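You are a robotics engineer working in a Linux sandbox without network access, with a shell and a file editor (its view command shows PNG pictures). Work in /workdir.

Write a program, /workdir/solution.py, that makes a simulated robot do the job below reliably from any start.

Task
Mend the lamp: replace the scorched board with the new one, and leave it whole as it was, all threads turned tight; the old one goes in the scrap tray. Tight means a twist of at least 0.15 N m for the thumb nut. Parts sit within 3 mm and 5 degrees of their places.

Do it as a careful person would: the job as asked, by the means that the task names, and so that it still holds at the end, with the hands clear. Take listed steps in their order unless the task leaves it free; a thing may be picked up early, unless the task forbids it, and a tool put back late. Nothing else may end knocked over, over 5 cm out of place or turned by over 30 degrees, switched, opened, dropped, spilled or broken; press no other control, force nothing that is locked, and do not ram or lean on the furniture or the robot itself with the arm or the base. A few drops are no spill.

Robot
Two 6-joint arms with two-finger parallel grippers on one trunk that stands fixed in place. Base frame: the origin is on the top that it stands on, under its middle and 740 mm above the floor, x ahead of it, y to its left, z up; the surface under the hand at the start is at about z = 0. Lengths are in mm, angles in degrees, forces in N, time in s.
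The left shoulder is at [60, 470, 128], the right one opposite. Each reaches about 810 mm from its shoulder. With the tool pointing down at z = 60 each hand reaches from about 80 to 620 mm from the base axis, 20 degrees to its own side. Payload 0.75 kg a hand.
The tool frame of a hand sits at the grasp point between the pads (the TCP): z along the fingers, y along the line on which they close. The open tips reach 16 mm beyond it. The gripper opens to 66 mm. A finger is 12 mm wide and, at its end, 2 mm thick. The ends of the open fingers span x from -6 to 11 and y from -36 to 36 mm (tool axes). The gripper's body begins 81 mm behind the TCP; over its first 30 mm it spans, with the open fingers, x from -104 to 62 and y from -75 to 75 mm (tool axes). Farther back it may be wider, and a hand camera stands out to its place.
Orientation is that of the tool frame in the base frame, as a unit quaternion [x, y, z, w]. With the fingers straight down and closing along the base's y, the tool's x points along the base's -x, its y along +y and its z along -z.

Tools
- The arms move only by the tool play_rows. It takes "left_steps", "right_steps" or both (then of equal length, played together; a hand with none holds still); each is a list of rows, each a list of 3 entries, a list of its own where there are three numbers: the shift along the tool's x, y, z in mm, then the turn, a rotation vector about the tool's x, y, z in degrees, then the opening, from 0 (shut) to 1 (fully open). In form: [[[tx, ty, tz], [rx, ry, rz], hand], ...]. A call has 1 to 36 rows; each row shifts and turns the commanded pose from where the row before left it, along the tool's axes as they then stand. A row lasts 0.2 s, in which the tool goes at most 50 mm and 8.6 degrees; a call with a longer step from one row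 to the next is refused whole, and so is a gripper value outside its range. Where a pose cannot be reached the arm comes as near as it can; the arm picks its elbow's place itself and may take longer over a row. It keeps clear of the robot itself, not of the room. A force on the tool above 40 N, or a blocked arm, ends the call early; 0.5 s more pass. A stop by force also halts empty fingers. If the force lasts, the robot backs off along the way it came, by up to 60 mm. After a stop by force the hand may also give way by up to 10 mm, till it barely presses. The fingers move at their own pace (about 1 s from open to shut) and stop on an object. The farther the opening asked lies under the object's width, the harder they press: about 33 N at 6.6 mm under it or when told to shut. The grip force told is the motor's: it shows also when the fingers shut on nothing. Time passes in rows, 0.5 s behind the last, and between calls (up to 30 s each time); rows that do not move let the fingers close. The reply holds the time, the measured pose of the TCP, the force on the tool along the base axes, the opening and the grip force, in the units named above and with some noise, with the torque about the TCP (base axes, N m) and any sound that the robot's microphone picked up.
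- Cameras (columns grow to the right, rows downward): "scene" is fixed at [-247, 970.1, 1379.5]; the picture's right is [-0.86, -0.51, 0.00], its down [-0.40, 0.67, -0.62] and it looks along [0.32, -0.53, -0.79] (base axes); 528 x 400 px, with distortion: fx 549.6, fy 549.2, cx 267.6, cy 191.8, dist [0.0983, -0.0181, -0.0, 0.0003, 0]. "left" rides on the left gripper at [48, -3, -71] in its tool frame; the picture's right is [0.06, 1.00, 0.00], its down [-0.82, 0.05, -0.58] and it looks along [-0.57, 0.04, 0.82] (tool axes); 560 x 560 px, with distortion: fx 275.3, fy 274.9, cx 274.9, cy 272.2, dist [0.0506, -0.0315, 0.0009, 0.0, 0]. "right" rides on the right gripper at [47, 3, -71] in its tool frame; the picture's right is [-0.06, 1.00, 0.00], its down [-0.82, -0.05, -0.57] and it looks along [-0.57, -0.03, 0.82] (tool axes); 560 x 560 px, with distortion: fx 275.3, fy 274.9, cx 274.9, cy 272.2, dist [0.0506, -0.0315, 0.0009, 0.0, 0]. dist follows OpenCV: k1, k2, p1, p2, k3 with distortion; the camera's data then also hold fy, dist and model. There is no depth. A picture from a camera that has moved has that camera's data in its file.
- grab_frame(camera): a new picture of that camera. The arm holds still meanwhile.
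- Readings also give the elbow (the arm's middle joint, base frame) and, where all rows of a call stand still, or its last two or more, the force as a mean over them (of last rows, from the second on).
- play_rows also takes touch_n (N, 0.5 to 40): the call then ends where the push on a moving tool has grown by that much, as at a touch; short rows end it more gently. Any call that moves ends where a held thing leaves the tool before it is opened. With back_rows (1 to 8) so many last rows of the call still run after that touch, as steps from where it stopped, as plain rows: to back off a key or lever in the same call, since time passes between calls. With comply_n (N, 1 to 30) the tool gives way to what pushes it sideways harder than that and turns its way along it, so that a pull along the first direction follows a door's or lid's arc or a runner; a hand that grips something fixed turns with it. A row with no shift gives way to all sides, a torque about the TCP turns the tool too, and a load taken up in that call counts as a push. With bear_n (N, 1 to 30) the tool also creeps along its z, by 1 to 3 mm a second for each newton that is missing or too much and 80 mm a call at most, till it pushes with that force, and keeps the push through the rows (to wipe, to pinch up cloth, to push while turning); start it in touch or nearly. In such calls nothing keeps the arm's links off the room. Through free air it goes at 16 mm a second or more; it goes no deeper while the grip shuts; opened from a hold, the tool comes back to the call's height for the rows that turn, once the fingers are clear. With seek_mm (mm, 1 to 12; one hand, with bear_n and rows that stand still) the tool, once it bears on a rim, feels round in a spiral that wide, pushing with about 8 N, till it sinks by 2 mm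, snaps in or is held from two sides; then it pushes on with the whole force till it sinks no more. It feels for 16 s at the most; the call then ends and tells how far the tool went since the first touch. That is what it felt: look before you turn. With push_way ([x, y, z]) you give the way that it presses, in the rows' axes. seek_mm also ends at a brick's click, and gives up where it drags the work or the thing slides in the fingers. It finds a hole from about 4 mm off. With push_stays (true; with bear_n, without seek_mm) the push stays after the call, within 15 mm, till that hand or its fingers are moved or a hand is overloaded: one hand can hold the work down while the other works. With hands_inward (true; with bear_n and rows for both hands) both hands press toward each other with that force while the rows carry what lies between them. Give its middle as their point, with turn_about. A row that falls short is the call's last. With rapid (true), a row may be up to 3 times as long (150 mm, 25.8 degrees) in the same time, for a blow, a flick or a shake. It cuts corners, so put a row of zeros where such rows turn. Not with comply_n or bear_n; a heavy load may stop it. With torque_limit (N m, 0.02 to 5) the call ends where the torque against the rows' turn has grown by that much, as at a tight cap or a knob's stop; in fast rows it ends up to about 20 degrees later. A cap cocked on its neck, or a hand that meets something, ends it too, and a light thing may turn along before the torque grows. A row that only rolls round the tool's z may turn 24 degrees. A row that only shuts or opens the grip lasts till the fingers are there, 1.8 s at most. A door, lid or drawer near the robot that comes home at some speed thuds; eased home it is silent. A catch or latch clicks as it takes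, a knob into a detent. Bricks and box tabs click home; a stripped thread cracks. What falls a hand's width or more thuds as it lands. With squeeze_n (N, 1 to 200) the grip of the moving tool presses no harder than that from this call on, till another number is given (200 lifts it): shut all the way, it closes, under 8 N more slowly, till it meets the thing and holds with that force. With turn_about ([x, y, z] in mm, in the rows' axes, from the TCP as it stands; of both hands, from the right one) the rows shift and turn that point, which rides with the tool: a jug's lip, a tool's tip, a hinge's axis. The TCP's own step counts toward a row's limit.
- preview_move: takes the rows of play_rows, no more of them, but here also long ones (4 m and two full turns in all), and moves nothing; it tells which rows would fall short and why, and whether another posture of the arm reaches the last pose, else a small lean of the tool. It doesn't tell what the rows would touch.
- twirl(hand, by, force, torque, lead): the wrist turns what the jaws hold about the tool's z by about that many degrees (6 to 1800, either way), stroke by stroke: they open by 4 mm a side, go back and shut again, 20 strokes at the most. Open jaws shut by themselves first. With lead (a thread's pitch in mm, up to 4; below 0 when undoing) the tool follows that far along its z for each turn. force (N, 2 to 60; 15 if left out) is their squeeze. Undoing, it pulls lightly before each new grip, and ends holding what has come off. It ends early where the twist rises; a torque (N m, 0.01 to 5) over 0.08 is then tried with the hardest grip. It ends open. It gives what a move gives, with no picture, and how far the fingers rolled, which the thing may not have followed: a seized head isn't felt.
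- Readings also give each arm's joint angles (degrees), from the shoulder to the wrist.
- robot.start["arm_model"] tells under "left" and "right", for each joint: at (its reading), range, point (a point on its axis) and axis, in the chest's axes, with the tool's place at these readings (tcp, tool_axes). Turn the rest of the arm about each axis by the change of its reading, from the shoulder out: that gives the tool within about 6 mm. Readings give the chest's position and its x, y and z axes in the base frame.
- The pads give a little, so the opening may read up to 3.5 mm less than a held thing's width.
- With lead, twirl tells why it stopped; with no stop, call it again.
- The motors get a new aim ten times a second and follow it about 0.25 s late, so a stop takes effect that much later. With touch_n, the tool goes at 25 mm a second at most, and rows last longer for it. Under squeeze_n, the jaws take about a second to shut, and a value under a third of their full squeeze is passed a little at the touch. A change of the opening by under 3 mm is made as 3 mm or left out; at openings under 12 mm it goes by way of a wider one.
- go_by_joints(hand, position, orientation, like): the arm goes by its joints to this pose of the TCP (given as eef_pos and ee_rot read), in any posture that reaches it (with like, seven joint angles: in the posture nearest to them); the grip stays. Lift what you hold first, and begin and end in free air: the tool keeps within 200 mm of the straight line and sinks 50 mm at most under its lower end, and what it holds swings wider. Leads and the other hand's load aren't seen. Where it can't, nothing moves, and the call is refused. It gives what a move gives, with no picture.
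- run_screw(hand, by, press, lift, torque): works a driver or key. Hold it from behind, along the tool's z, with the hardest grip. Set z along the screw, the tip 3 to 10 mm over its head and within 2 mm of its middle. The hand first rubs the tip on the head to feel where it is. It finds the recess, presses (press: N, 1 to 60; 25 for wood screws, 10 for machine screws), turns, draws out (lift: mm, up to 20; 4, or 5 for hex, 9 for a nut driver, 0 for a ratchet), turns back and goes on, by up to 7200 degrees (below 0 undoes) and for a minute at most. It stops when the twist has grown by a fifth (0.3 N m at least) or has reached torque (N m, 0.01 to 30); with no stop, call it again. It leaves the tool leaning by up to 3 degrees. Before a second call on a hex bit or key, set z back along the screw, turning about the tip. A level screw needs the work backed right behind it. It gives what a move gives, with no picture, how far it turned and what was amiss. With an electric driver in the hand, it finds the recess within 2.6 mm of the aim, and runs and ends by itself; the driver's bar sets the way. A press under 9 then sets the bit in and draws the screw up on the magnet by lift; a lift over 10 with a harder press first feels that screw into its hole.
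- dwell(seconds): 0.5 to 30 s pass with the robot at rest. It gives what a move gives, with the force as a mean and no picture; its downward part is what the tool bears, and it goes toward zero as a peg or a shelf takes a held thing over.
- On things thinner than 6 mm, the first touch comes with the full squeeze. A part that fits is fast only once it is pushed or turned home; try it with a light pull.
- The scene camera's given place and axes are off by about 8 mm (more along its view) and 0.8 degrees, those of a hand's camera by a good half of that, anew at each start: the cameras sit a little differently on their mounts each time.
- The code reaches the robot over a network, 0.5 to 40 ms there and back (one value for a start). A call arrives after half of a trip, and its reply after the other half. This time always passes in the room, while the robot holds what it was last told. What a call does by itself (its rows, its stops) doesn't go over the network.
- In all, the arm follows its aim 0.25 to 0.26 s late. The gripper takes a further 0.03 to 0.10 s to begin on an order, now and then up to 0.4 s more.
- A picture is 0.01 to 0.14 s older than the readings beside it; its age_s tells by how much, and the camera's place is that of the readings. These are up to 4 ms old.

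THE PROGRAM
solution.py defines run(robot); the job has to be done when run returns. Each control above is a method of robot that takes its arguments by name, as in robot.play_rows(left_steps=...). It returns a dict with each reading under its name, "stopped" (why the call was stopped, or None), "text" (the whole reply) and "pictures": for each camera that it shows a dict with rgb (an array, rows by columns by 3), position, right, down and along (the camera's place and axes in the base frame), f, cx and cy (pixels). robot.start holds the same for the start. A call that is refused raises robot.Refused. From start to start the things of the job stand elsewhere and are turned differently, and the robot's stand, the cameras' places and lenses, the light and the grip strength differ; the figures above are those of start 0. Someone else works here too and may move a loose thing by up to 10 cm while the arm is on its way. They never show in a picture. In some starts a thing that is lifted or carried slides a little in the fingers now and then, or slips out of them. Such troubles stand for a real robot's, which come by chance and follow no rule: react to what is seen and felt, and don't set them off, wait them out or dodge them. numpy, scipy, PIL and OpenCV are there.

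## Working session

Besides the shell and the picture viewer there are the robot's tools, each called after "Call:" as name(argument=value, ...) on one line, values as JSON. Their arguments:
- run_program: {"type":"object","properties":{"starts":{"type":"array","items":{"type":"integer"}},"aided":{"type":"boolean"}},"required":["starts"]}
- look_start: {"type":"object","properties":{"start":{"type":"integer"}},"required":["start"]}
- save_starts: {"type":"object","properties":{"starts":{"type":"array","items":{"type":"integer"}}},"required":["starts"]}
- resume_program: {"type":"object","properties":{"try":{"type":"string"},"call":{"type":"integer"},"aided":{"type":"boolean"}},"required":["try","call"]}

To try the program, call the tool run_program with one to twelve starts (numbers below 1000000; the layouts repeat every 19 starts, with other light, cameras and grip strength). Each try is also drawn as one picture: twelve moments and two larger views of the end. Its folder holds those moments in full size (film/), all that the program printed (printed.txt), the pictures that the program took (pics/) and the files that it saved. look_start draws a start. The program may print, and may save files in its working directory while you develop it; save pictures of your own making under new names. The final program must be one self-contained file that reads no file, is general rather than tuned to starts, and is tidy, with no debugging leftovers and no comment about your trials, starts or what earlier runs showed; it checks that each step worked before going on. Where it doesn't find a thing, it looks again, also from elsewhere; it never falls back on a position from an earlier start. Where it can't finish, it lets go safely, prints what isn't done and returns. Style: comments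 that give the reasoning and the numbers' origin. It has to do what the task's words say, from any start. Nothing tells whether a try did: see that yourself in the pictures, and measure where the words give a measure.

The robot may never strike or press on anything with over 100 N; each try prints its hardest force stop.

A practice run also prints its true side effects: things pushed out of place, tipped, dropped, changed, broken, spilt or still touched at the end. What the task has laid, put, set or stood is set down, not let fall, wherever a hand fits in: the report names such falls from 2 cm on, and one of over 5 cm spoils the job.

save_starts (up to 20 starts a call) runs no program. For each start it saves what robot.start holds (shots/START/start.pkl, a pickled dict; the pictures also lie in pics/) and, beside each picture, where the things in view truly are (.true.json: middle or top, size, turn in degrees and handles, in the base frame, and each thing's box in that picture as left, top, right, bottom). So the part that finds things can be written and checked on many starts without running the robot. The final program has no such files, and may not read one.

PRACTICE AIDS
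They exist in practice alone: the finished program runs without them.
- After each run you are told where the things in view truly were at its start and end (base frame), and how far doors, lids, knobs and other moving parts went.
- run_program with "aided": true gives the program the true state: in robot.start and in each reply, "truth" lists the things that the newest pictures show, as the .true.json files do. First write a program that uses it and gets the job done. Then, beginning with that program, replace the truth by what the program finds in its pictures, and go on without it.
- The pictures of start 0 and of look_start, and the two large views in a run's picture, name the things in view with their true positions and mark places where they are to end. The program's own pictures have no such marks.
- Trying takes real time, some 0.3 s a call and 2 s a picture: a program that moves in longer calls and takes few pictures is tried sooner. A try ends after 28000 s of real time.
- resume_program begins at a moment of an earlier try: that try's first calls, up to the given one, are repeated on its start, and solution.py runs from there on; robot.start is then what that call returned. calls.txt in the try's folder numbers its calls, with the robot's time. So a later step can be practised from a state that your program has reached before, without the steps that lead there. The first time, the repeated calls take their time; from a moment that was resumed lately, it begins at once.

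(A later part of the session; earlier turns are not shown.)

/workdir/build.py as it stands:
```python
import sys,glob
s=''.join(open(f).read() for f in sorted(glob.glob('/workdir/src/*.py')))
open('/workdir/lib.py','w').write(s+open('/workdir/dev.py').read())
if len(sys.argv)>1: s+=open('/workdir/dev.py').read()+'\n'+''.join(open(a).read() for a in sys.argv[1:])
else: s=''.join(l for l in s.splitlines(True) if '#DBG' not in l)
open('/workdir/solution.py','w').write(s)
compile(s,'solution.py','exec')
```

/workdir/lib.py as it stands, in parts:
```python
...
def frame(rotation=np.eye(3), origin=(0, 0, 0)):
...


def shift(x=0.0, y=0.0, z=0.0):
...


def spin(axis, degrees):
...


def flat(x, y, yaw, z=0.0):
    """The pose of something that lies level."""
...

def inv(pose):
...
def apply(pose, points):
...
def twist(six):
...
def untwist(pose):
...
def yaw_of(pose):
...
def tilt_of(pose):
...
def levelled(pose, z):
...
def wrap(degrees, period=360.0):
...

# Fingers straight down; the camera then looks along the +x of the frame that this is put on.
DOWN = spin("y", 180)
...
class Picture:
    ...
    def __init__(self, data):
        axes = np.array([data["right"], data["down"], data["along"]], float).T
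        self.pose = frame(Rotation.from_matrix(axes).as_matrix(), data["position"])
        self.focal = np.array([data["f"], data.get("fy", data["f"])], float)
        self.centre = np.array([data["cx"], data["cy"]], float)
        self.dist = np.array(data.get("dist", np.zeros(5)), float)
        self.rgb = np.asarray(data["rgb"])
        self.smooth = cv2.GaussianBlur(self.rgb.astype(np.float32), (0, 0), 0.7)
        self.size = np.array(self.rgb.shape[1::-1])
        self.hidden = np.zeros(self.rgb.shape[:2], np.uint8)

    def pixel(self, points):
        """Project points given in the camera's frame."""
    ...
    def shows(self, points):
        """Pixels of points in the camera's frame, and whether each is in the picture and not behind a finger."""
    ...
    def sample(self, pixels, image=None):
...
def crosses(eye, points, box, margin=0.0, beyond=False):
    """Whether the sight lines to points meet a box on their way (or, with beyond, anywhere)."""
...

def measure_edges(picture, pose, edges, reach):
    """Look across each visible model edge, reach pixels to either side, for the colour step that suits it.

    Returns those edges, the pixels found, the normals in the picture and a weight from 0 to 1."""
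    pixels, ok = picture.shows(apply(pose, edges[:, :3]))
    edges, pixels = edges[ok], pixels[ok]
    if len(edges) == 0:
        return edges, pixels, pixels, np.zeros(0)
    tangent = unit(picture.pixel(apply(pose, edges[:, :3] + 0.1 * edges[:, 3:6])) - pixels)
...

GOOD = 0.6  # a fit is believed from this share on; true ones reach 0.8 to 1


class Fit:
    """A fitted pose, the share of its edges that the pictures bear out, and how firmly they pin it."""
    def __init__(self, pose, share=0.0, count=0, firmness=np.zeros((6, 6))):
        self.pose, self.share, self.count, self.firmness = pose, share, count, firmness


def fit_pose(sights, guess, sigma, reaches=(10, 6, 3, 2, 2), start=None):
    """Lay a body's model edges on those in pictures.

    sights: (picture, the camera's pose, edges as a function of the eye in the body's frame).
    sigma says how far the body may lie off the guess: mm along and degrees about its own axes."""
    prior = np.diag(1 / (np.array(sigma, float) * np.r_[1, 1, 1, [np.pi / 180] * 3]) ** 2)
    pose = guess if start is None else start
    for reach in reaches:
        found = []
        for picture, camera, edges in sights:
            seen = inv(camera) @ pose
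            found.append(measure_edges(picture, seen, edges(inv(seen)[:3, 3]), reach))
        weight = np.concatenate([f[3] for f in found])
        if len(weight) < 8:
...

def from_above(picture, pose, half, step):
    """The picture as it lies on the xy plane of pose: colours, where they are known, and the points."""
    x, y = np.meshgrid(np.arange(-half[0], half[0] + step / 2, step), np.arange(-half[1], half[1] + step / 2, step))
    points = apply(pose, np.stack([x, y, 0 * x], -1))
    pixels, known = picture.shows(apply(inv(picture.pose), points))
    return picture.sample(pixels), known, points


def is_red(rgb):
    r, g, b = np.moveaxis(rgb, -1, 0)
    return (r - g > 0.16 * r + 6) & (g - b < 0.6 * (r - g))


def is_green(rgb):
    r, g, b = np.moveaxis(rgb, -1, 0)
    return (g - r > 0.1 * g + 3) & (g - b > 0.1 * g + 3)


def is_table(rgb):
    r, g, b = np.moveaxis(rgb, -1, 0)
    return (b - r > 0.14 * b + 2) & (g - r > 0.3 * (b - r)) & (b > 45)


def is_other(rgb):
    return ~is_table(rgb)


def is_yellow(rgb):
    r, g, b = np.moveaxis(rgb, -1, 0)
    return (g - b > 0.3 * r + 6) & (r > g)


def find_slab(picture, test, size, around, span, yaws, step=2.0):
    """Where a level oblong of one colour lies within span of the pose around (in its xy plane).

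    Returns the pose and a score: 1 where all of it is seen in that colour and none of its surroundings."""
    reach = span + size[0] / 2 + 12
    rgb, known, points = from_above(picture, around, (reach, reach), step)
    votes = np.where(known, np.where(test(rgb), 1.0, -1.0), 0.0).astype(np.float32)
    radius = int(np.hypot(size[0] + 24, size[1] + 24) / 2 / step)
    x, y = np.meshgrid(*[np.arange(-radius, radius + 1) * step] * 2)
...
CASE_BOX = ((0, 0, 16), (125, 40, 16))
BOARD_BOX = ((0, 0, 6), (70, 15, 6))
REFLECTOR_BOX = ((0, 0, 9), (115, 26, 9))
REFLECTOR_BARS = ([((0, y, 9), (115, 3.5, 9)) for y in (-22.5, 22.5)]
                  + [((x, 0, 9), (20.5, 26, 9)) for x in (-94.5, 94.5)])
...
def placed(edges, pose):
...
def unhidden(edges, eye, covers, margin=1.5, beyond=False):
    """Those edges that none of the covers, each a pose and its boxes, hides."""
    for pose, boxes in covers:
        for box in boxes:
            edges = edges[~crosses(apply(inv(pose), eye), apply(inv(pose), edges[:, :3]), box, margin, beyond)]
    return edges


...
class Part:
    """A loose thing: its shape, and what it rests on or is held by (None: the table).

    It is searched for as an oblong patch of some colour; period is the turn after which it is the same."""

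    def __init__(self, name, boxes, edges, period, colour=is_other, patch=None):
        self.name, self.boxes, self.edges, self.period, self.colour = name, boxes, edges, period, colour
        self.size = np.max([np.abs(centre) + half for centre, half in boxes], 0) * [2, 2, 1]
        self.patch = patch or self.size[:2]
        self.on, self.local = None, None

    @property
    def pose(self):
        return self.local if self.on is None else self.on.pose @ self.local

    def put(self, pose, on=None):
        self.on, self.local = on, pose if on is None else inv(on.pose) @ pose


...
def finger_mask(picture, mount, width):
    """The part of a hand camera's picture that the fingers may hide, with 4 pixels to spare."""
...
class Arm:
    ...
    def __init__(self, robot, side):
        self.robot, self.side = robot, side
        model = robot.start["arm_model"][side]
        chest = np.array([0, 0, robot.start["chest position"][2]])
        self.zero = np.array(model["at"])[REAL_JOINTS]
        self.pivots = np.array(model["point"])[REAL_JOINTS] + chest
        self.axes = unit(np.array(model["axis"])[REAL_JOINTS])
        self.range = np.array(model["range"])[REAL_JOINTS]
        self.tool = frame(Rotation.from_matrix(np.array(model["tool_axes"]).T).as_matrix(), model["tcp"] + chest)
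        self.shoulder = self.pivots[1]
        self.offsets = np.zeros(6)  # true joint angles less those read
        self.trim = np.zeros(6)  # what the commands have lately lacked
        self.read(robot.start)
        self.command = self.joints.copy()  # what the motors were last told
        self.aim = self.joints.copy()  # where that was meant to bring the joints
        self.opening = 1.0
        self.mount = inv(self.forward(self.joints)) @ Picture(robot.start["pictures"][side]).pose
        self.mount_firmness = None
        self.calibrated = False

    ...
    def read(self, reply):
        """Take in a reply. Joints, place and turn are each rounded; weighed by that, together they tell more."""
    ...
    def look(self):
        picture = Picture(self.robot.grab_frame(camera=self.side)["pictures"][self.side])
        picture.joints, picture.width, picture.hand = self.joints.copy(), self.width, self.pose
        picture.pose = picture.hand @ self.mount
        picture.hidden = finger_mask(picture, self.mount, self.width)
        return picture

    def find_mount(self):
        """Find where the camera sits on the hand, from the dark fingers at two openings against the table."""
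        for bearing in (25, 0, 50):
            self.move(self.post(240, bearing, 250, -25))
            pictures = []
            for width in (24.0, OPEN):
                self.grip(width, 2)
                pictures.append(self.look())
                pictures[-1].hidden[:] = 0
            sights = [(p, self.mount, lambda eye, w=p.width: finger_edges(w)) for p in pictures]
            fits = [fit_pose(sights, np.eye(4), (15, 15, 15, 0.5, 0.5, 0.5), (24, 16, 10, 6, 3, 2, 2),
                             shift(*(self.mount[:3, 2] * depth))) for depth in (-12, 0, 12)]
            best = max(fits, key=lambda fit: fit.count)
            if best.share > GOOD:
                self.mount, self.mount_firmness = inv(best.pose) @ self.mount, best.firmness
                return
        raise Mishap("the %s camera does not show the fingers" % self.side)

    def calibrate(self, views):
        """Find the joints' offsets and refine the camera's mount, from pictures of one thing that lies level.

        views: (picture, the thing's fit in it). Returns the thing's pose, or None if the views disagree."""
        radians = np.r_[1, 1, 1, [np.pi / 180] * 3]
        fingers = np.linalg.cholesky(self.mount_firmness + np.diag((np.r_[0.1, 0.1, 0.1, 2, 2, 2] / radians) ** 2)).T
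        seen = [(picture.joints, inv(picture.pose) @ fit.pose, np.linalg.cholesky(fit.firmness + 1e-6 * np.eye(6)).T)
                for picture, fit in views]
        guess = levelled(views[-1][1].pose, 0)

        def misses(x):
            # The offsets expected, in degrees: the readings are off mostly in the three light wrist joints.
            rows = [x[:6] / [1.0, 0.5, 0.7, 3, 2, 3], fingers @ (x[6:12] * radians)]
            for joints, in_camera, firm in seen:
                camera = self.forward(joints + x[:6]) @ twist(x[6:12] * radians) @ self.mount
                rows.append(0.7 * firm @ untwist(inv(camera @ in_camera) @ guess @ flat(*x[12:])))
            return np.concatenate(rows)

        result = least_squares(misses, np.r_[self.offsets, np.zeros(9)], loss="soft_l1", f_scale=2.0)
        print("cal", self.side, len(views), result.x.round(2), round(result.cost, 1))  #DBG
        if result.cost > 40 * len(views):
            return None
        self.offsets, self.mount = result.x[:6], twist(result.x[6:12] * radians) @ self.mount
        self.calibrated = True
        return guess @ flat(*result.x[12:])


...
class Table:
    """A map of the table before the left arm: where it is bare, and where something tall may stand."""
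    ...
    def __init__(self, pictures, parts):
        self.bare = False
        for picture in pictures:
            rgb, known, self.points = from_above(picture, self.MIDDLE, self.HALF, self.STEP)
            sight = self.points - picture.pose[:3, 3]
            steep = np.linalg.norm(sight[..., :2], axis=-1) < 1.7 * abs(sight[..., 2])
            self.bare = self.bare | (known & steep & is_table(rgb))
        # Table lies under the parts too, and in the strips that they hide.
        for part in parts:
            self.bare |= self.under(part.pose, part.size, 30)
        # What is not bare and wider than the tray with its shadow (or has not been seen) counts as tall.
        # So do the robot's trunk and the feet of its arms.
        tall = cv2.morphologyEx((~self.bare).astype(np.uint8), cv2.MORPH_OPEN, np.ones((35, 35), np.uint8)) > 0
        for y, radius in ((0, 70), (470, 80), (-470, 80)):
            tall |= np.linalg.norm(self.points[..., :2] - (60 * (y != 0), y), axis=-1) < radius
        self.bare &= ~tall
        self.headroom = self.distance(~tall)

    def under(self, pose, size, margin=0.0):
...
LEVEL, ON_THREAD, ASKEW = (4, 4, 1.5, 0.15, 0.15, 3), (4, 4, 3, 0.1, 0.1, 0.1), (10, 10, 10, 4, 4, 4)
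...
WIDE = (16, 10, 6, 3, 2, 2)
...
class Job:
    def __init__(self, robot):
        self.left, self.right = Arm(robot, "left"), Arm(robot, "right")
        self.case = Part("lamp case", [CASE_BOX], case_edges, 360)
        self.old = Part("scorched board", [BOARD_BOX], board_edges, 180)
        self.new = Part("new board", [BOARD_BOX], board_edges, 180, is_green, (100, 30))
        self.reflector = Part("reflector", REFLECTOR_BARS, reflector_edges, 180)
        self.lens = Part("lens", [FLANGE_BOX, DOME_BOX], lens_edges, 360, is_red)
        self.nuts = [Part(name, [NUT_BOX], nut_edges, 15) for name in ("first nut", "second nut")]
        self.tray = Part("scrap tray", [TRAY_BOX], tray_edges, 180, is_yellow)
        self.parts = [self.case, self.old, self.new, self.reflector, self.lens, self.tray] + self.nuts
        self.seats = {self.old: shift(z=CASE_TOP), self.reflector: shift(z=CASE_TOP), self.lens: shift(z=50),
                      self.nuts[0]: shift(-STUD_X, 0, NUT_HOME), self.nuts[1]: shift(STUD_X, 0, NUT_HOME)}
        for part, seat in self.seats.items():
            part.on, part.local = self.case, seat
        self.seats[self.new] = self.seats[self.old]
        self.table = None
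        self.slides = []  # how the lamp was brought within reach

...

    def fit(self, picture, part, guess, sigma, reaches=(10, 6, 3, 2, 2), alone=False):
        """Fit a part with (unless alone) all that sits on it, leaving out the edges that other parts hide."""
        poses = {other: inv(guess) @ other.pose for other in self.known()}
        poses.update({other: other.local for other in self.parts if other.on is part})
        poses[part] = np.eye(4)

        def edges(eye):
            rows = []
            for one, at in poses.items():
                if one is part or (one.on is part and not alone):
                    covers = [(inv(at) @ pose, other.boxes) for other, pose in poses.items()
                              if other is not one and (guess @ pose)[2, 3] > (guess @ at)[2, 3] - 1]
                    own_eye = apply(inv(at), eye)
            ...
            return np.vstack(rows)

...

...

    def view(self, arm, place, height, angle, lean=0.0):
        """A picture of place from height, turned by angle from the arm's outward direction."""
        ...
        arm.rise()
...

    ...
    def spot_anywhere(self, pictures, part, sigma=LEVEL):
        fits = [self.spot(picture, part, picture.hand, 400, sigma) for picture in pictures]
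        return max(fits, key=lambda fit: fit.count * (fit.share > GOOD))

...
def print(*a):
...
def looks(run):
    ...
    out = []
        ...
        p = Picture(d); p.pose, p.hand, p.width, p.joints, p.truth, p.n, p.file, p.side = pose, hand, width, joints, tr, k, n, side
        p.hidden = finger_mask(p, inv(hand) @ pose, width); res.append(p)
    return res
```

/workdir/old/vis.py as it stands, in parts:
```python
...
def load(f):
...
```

```bash
cd /workdir; cp -r src old/src_ctx4; python3 - <<'EOF'
import re
def sub(path, a, b, n=1):
    s=open(path).read(); assert s.count(a)>=1, (path,a[:60]); assert n!=1 or s.count(a)==1,(path,a[:60],s.count(a)); open(path,'w').write(s.replace(a,b))
A,B,C,Dd,E,F=['src/'+n for n in ('a_base.py','b_vision.py','c_parts.py','d_arm.py','e_table.py','f_job.py')]
sub(A,'''# Fingers straight down;''','''TO_RADIANS = np.r_[1, 1, 1, [np.pi / 180] * 3]  # for three lengths and three angles

# Fingers straight down;''')
sub(B,'''        self.hidden = np.zeros(self.rgb.shape[:2], np.uint8)
''','''        self.hidden = np.zeros(self.rgb.shape[:2], np.uint8)
        self.balance = np.ones(3)
''')
sub(B,'''def measure_edges(''','''def covered(eye, points, covers, margin, beyond=False):
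    """Which points lie behind any of the covers, each a pose and its boxes."""
    hidden = np.zeros(len(points), bool)
    for pose, boxes in covers:
        for box in boxes:
            hidden |= crosses(apply(inv(pose), eye), apply(inv(pose), points), box, margin, beyond)
    return hidden


def measure_edges(''')
sub(B,'''GOOD = 0.6  # a fit is believed from this share on; true ones reach 0.8 to 1
''','''GOOD, SURE = 0.6, 0.85  # a fit is believed from the first share on; in clear view true ones pass the second
''')
sub(B,'''        self.pose, self.share, self.count, self.firmness = pose, share, count, firmness
''','''        self.pose, self.share, self.count, self.firmness = pose, share, count, firmness

    def __lt__(self, other):
        return self.share * self.count < other.share * other.count
''')
sub(B,'''np.diag(1 / (np.array(sigma, float) * np.r_[1, 1, 1, [np.pi / 180] * 3]) ** 2)''','''np.diag(1 / (sigma * TO_RADIANS) ** 2)''')
s=open(B).read(); i=s.index('def from_above(')
s=s[:i]+'''def from_above(picture, pose, half, step):
    """The picture as it lies on the xy plane of pose: balanced colours, where they are known, and the points."""
    x, y = np.meshgrid(np.arange(-half[0], half[0] + step / 2, step), np.arange(-half[1], half[1] + step / 2, step))
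    points = apply(pose, np.stack([x, y, 0 * x], -1))
    pixels, known = picture.shows(apply(inv(picture.pose), points))
    return picture.sample(pixels) * picture.balance, known, points


# Each camera's brightness and cast are balanced so that the blue-grey table top reads as this.
TABLE_RGB = np.array([128.0, 150.0, 160.0])


def is_table(r, g, b):
    return (r < 0.925 * g) & (b > 0.98 * g) & (g > 40)


def is_other(r, g, b):
    return ~is_table(r, g, b)


def is_red(r, g, b):
    return (r - g > 0.16 * r + 6) & (g - b < 0.6 * (r - g))


def is_green(r, g, b):
    return (g - r > 0.1 * g + 3) & (g - b > 0.1 * g + 3)


def is_yellow(r, g, b):
    return (g - b > 0.3 * r + 6) & (r > g)


def is_white(r, g, b):
    return (r > 0.925 * g) & (b > 0.8 * r) & (g > 120)


def find_patch(picture, colour, boxes, around, span, yaws, covers):
    """Where a level patch of one colour, shaped like the boxes from above, lies within span of the pose around.

    Returns the pose and a score: 1 where all of it is seen in that colour and none of its surroundings."""
    half = np.max([np.abs(centre) + half for centre, half in boxes], 0)[:2]
    step = float(np.clip(half[1] / 5, 2, 4))
    rgb, known, points = from_above(picture, around, [span + half[0] + 12] * 2, step)
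    known[known] = ~covered(picture.pose[:3, 3], points[known], covers, 2.0, True)
    suits = colour(*np.moveaxis(rgb, -1, 0))
    coloured, other = (known & suits).astype(np.float32), (known & ~suits).astype(np.float32)
    radius = int(np.linalg.norm(half + 12) / step)
    x, y = np.meshgrid(*[np.arange(-radius, radius + 1) * step] * 2)
    far = np.linalg.norm(points[..., :2] - around[:2, 3], axis=-1) > span
    best = (around, -1.0)
    for yaw in yaws:
        own = apply(spin("z", -yaw), np.stack([x, y, 0 * x], -1))
        out = np.min([(abs(own - centre) - half)[..., :2].max(-1) for centre, half in boxes], 0)
        inside, rim = (out <= 0).astype(np.float32), ((out > 0) & (out < 12)).astype(np.float32)
        score = (cv2.filter2D(coloured, -1, inside - rim, borderType=cv2.BORDER_CONSTANT)
                 - 0.5 * cv2.filter2D(other, -1, inside, borderType=cv2.BORDER_CONSTANT)) / inside.sum()
        score[far] = -1
        at = np.unravel_index(np.argmax(score), score.shape)
        if score[at] > best[1]:
            best = (frame(around[:3, :3], points[at]) @ spin("z", yaw), float(score[at]))
    return best
'''
open(B,'w').write(s)

sub(C,'''    """Those edges that none of the covers, each a pose and its boxes, hides."""
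    for pose, boxes in covers:
        for box in boxes:
            edges = edges[~crosses(apply(inv(pose), eye), apply(inv(pose), edges[:, :3]), box, margin, beyond)]
    return edges
''','''    return edges[~covered(eye, edges[:, :3], covers, margin, beyond)]
''')
sub(C,'''BOARD_BOX = ((0, 0, 6), (70, 15, 6))
REFLECTOR_BOX = ((0, 0, 9), (115, 26, 9))
''','''BOARD_BOX = ((0, 0, 6), (70, 15, 6))
BOARD_MIDDLE, BOARD_ENDS = [((0, 0, 6), (50, 15, 6))], [((x, 0, 6), (10, 15, 6)) for x in (-60, 60)]
''')
sub(C,'''    It is searched for as an oblong patch of some colour; period is the turn after which it is the same."""''','''    It is searched for by a colour and the boxes that have it; period is the turn after which it is the same."""''')
sub(C,'patch or self.size[:2]','patch or boxes')
sub(Dd,'''        self.mount_firmness = None
''','''        self.mount_firmness, self.balance = None, np.ones(3)
''')
sub(Dd,'''        picture.pose = picture.hand @ self.mount
        picture.hidden = finger_mask(picture, self.mount, self.width)
''','''        picture.pose, picture.balance = picture.hand @ self.mount, self.balance
        picture.hidden = finger_mask(picture, self.mount, self.width)
''')
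sub(Dd,'''against the table."""''','''against the table.

        So near the arm's own foot the table fills most of the view, which also gives the camera's colour cast."""''')
sub(Dd,'''best.firmness
                return
''','''best.firmness
                self.balance = TABLE_RGB / np.median(pictures[1].smooth[:pictures[1].size[1] // 2], (0, 1))
                return
''')
sub(Dd,'''        radians = np.r_[1, 1, 1, [np.pi / 180] * 3]
''','')
sub(Dd,'/ radians)','/ TO_RADIANS)'); sub(Dd,'* radians)','* TO_RADIANS)',0)
sub(Dd,'result.cost > 40 * len(views)','result.cost > 15 * len(views)')
sub(E,'is_table(rgb))','is_table(*np.moveaxis(rgb, -1, 0)))')

s=open(F).read()
i=s.index('    def fit(self'); j=s.index('    def view(self')
s=s[:i]+'''    def fit(self, picture, part, guess, sigma, reaches=(10, 6, 3, 2, 2), alone=False, start=None):
        """Fit a part with (unless alone) all that sits on it, leaving out the edges that other parts hide."""
        poses = {other: inv(guess) @ other.pose for other in self.known()}
        poses.update({other: other.local for other in self.parts if other.on is part})
        poses[part] = np.eye(4)

        def edges(eye):
            rows = []
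            for one, at in poses.items():
                if one is part or (one.on is part and not alone):
                    covers = [(inv(at) @ pose, other.boxes) for other, pose in poses.items()
                              if other is not one and (guess @ pose)[2, 3] > (guess @ at)[2, 3] - 1]
                    own_eye = apply(inv(at), eye)
                    rows.append(placed(unhidden(one.edges(own_eye), own_eye, covers), at))
            return np.vstack(rows)

        return fit_pose([(picture, picture.pose, edges)], guess, sigma, reaches, start)

    def hunt(self, picture, part, guess, sigma, reaches=(10, 6, 3, 2, 2)):
        """Edges may catch on their neighbours: a doubtful fit starts again a little off, till none is better."""
        best = self.fit(picture, part, guess, sigma, reaches)
        jolts = [twist(side * row) for row in np.diag(sigma * TO_RADIANS)[np.array(sigma) >= 3] for side in (-1.3, 1.3)]
        for _ in range(4):
            if best.share > SURE:
                break
            better = max(self.fit(picture, part, guess, sigma, reaches, start=best.pose @ jolt) for jolt in jolts)
            if better.share * better.count < 1.05 * best.share * best.count + 1:
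                break
            best = better
        return best

    def see(self, picture, part):
        """Bring a resting part's pose up to date. False if the picture does not show it near there."""
        askew = tilt_of(part.pose) > 0.5
        threaded = part in self.nuts and part.on is self.case
        fit = self.hunt(picture, part, part.pose, ASKEW if askew else ON_THREAD if threaded else LEVEL)
        if fit.share < GOOD:
            return False
        if part is self.case:  # what sits on it has 0.75 mm of play, so its own edges have the last word
            fit = self.fit(picture, part, fit.pose, (0.5, 0.5, 0.1, 0.1, 0.1, 0.2), (2, 2), alone=True)
        part.put(fit.pose if askew else levelled(fit.pose, fit.pose[2, 3]), part.on)
        return True

    def spot(self, picture, part, around, span, sigma=LEVEL):
        """Search a picture for a part within span of around and at its height: first by colour, then by its edges."""
        mark = self.lens if part is self.case and self.lens.on is part else part
        top = around[2, 3] + mark.size[2] - 2 + (mark.local[2, 3] if mark is not part else 0)
        others = [(other.pose, other.boxes) for other in self.known()
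                  if other.on in (self.left, self.right) or (other is not part and other.edges is part.edges)]
        guess, score = find_patch(picture, mark.colour, mark.patch, shift(*around[:2, 3], top), span,
                                  range(0, min(180, part.period), 5), others)
        if score < 0.25:
            return Fit(around)
        guess = flat(*guess[:2, 3], yaw_of(around) + wrap(yaw_of(guess) - yaw_of(around), 180), around[2, 3])
        # The colour leaves a part's place uncertain lengthwise when an end is hidden.
        best = max(self.hunt(picture, part, guess @ shift(along * mark.size[0]), sigma, WIDE) for along in (0, -0.1, 0.1))
        if mark is self.lens:  # only the lens tells its ends apart
            best = max(best, self.hunt(picture, part, best.pose @ spin("z", 180), sigma))
        return best

'''+s[j:]
s=s.replace('''Part("scorched board", [BOARD_BOX], board_edges, 180)''','''Part("scorched board", [BOARD_BOX], board_edges, 180, is_white, BOARD_ENDS)''')
s=s.replace('is_green, (100, 30))','is_green, BOARD_MIDDLE)').replace('reflector_edges, 180)','reflector_edges, 180, is_white)')
s=s.replace('self.spot(picture, part, picture.hand, 400, sigma)','self.spot(picture, part, shift(*picture.hand[:2, 3]), 400, sigma)')
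open(F,'w').write(s)
s=open('dev.py').read()
s=s.replace("""res.append(p)
""","""res.append(p)
    for side in ('left', 'right'):
        mine = [p for p in res if p.side == side]
        if len(mine) > 1 and abs(mine[0].width - 24) < 4:
            for p in mine: p.balance = TABLE_RGB / np.median(mine[1].smooth[:280], (0, 1))
""")
open('dev.py','w').write(s)
EOF
python3 build.py
cat > t19.py <<'EOF'
from lib import *
import sys,time
class R:
    def __init__(s): s.start=pickle.load(open('shots/0/start.pkl','rb'))
maps=[]
for run in ['018_start0']+['022_start%d'%s for s in range(1,13)]:
    job=Job(R()); L=[p for p in looks('runs/'+run) if p.side=='left']
    t=[t for p in L for t in p.truth if t['name']=='lamp case' and 'centre' in t][0]; T=flat(*t['centre'][:2],t['yaw'])
    t=[t for p in L for t in p.truth if t['name']=='new board' and 'centre' in t][0]; N=flat(*t['centre'][:2],t['yaw'])
    o=[]; t0=time.time()
    for i,p in enumerate(L[2:13]):
        if i<6: f=job.spot(p,job.case,shift(*p.hand[:2,3]),400,ASKEW)
        else: f=job.spot(p,job.case,T,130,ASKEW)
        e=untwist(inv(T)@f.pose)*D
        o.append('%.2f%s'%(f.share,'!' if f.share>GOOD and (abs(e[5])>10 or np.hypot(*e[:2])>50) else '') if f.count else '  - ')
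    print(run,' '.join(o),'%.0fs'%(time.time()-t0),flush=True)
EOF
python3 t19.py
```

```text
018_start0 0.93 0.92   -  0.97   -    -  0.92 0.99 0.97 0.94 0.99 28s
022_start1 0.98 0.92   -  0.84   -    -  0.94 0.94 0.93 0.84 0.99 26s
022_start2 0.93 0.83   -  0.86   -    -  0.88 0.83 0.99 0.77 0.94 29s
022_start3 0.18 0.35 0.94 0.98   -    -  0.99 0.97 0.99 0.99 0.97 27s
022_start4 0.99 0.97 0.89! 0.88   -    -  0.95 0.90 0.92 0.82 0.99 32s
022_start5 0.83 0.82 0.89 0.92 0.97   -  0.80 0.87 0.81 0.69 0.96 40s
022_start6 0.99 0.90   -  0.94   -    -  0.89 0.99 0.99 0.87 0.99 30s
022_start7 0.91 0.93   -    -    -    -  0.97 0.90 0.99 0.99 0.98 22s
022_start8 0.93 0.95 0.99   -    -    -  0.94 0.98 0.95 0.92 0.99 28s
022_start9 0.98 0.95 0.96 0.91   -  0.20 0.90 0.99 0.99 0.95 0.97 34s
022_start10 0.99 0.98 0.97   -    -    -  0.98 0.96 0.99 0.83 0.99 28s
022_start11 0.99 0.92 0.94 0.29   -  0.23 0.99 0.97 0.98 0.92 0.99 34s
022_start12 0.95 0.93   -  0.94   -    -  0.98 0.98 0.99 0.88 0.99 26s
```

```bash
cd /workdir; cat > ed.py <<'EOF'
A,B,C,Dd,E,F=['/workdir/src/'+n for n in ('a_base.py','b_vision.py','c_parts.py','d_arm.py','e_table.py','f_job.py')]
def sub(path, a, b, n=1):
    s=open(path).read(); assert s.count(a)>=1, (path,a[:60]); assert n!=1 or s.count(a)==1,(path,a[:60],s.count(a)); open(path,'w').write(s.replace(a,b))
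def between(path, a, b, text):
    s=open(path).read(); i=s.index(a); j=s.index(b,i) if b else len(s); open(path,'w').write(s[:i]+text+s[j:])
EOF
python3 - <<'EOF'
from ed import *
sub(F,'''        best = max(self.hunt(picture, part, guess @ shift(along * mark.size[0]), sigma, WIDE) for along in (0, -0.1, 0.1))
        if mark is self.lens:  # only the lens tells its ends apart
            best = max(best, self.hunt(picture, part, best.pose @ spin("z", 180), sigma))
''','''        best = self.hunt(picture, part, guess, sigma, WIDE, [shift(along * mark.size[0]) for along in (-0.1, 0.1)])
        if mark is self.lens:  # only the lens tells its ends apart
            best = max(best, self.fit(picture, part, best.pose @ spin("z", 180), sigma, (6, 3, 2, 2)))
''')
between(F,'    def hunt(self','    def see(self','''    def hunt(self, picture, part, guess, sigma, reaches=(10, 6, 3, 2, 2), jolts=()):
        """Edges may catch on their neighbours: a doubtful fit starts again a little off, till none is better."""
        best = self.fit(picture, part, guess, sigma, reaches)
        loose = np.diag(sigma * TO_RADIANS)[np.array(sigma) >= 3]
        jolts = list(jolts) + [twist(side * row) for row in loose for side in (-1.3, 1.3)]
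        for _ in range(4):
            if best.share > SURE:
                break
            better = max(self.fit(picture, part, guess, sigma, reaches, start=best.pose @ jolt) for jolt in jolts)
            if better.share * better.count < 1.05 * best.share * best.count + 1:
                break
            best = better
        return best

''')
EOF
python3 build.py; python3 t19.py
```

```text
018_start0 0.93 0.92   -  0.97   -    -  0.90 0.99 0.97 0.94 0.99 5s
022_start1 0.98 0.92   -  0.84   -    -  0.94 0.92 0.93 0.83 0.99 3s
022_start2 0.91 0.83   -  0.76   -    -  0.87 0.83 0.99 0.76 0.94 7s
022_start3 0.19 0.35 0.92 0.98   -    -  0.99 0.97 0.99 0.99 0.97 6s
022_start4 0.99 0.97 0.83 0.87   -    -  0.93 0.90 0.92 0.82 0.99 4s
022_start5 0.83 0.73! 0.89 0.92 0.97   -  0.80 0.85 0.80 0.68 0.96 9s
022_start6 0.99 0.90   -  0.95   -    -  0.89 0.98 0.99 0.87 0.99 7s
022_start7 0.91 0.92   -    -    -    -  0.97 0.90 0.98 0.99 0.97 2s
022_start8 0.93 0.95 0.99   -    -    -  0.93 0.98 0.95 0.92 0.99 7s
022_start9 0.98 0.96 0.96 0.91   -  0.15 0.90 0.99 0.99 0.95 0.96 6s
022_start10 0.99 0.98 0.97   -    -    -  0.98 0.95 0.99 0.82 0.99 5s
022_start11 0.99 0.92 0.94 0.29   -  0.22 0.99 0.97 0.98 0.92 0.99 8s
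022_start12 0.95 0.93   -  0.95   -    -  0.97 0.98 0.99 0.87 0.99 6s
```

```bash
cd /workdir; cat > t20.py <<'EOF'
from lib import *
import sys,time
class R:
    def __init__(s): s.start=pickle.load(open('shots/0/start.pkl','rb'))
maps=[]
for run in sys.argv[1:] or ['022_start%d'%s for s in range(1,13)]:
    job=Job(R()); L=[p for p in looks('runs/'+run) if p.side=='left']
    t=[t for p in L for t in p.truth if t['name']=='lamp case' and 'centre' in t][0]; job.case.put(flat(*t['centre'][:2],t['yaw']))
    t=[t for p in L for t in p.truth if t['name']=='new board' and 'centre' in t][0]; job.new.put(flat(*t['centre'][:2],t['yaw']))
    T=Table(L[2:13],[job.case,job.new])
    im=np.dstack([T.bare*255,np.clip(T.headroom,0,255),(T.headroom==0)*255]).astype(np.uint8)
    for p in (job.case,job.new): im[T.under(p.pose,p.size)]=(0,0,0)
    maps.append(cv2.resize(im[::-1],None,fx=1.2,fy=1.2,interpolation=cv2.INTER_NEAREST))
while len(maps)%6: maps.append(maps[0]*0)
cv2.imwrite('v/a.png',np.vstack([np.hstack(maps[i:i+6]) for i in range(0,len(maps),6)]))
EOF
python3 t20.py
```

```text
(no output)
```

View /workdir/v/a.png

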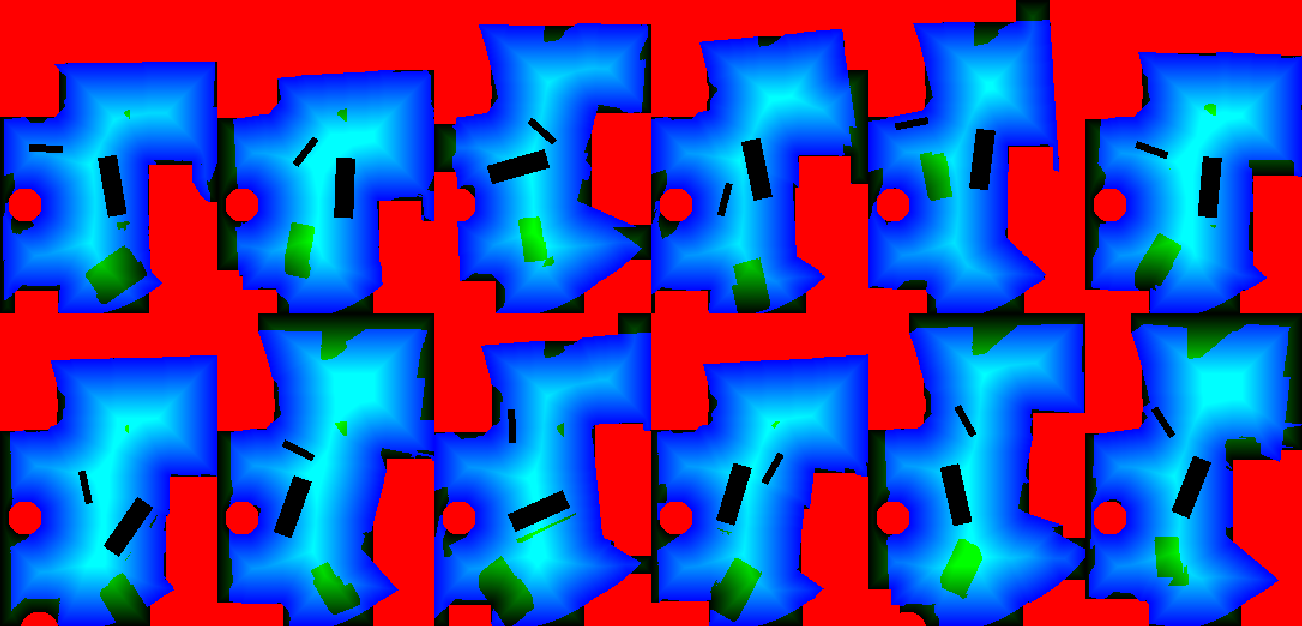

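```bash
cd /workdir; sed -n 62,72p runs/022_start7/calls.txt | cut -c1-260; ls runs/022_start7 runs/022_start7/film; python3 - <<'EOF'
from lib import *
for p in looks('runs/022_start7'):
    if 62<p.n<74: print(p.n,p.side,p.hand[:3,3],yaw_of(p.hand),[(t['centre'],t['yaw']) for t in p.truth if t['name']=='lamp case' and 'centre' in t])
EOF
```

```text
62 100.4 s go_by_joints
63 101.6 s play_rows
64 101.6 s grab_frame
65 103.8 s play_rows
66 105.2 s play_rows
67 109.5 s play_rows
68 110.5 s play_rows
69 112.5 s play_rows
70 116.9 s play_rows
71 120.4 s play_rows
72 120.4 s grab_frame
runs/022_start7:
calls.txt
ck_0.pkl
ck_1.pkl
ck_10.pkl
ck_11.pkl
ck_12.pkl
ck_2.pkl
ck_3.pkl
ck_4.pkl
ck_5.pkl
ck_6.pkl
ck_7.pkl
ck_8.pkl
ck_9.pkl
film
film.png
log.txt
looks.pkl
map.png
o162.jpg
o197.jpg
o226.jpg
o252.jpg
o262.jpg
o265.jpg
o293.jpg
pics
printed.txt
solution.py

runs/022_start7/film:
00_0s.png
01_49s.png
02_96s.png
03_124s.png
04_183s.png
05_255s.png
06_354s.png
07_485s.png
08_667s.png
09_782s.png
10_918s.png
11_1059s.png
64 right [404.09 -70.75 109.61] -124.55279569296563 [([430.0, -37.0, 33.0], -125.0)]
72 left [337.13  99.87 209.66] 127.12934685190983 [([383.0, 31.0, 33.0], -147.0)]
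```

```bash
cd /workdir; cat > t21.py <<'EOF'
from lib import *
import sys,glob
# jumps of things in the truth between two looks while no hand is near
for run in sys.argv[1:]:
    last={}; rows=[]
    with open(run+'/looks.pkl','rb') as f:
        while True:
            try: rows.append(pickle.load(f))
            except EOFError: break
    for n,side,pose,hand,width,joints,tr in rows:
        for t in tr or []:
            if 'centre' not in t or not any(k in t['name'] for k in ('new','case','tray')): continue
            c=np.array(t['centre'])
            if t['name'] in last and np.linalg.norm(c-last[t['name']][1])>12 and c[2]<34 and last[t['name']][1][2]<34 and abs(c[2]-last[t['name']][1][2])<3: print(run,t['name'],'calls',last[t['name']][0],n,last[t['name']][1],c,'hand',hand[:3,3])
            last[t['name']]=(n,c)
EOF
python3 t21.py runs/022_start* runs/018_start0; grep STEP runs/022_start12/log.txt | head -9
```

```text
runs/022_start12 new board calls 387 394 [223. 398.   6.] [274. 403.   6.] hand [228.32 392.5   68.39]
runs/022_start12 new board calls 394 397 [274. 403.   6.] [296. 405.   6.] hand [189.39 411.82 269.59]
runs/022_start2 lamp case calls 37 45 [428.  71.  33.] [369. 137.  33.] hand [326.67 177.36 223.21]
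runs/022_start6 lamp case calls 67 75 [416.  74.  33.] [360. 121.  33.] hand [316.83 165.48 222.11]
runs/022_start7 lamp case calls 64 72 [430. -37.  33.] [383.  31.  33.] hand [337.13  99.87 209.66]
runs/022_start7 lamp case calls 86 94 [383.  31.  33.] [367.  51.  33.] hand [318.41 121.58 215.68]
runs/022_start7 lamp case calls 750 762 [360.  61.  33.] [375.  43.  33.] hand [335.84  22.91 109.7 ]
runs/022_start7 lamp case calls 762 771 [375.  43.  33.] [403. -44.  33.] hand [349.28  39.57 173.85]
STEP 0 find the lamp and the new board call 0 t 0
STEP 1 take off the first nut call 31 t 49
STEP 2 take off the second nut call 132 t 184
STEP 3 take off the lens call 220 t 306
STEP 3 take off the lens call 238 t 327
STEP 4 take off the reflector call 267 t 362
STEP 5 lay the scorched board in the scrap tray call 294 t 393
STEP 6 fit the new board call 389 t 518
STEP 7 put back the reflector call 433 t 564
```

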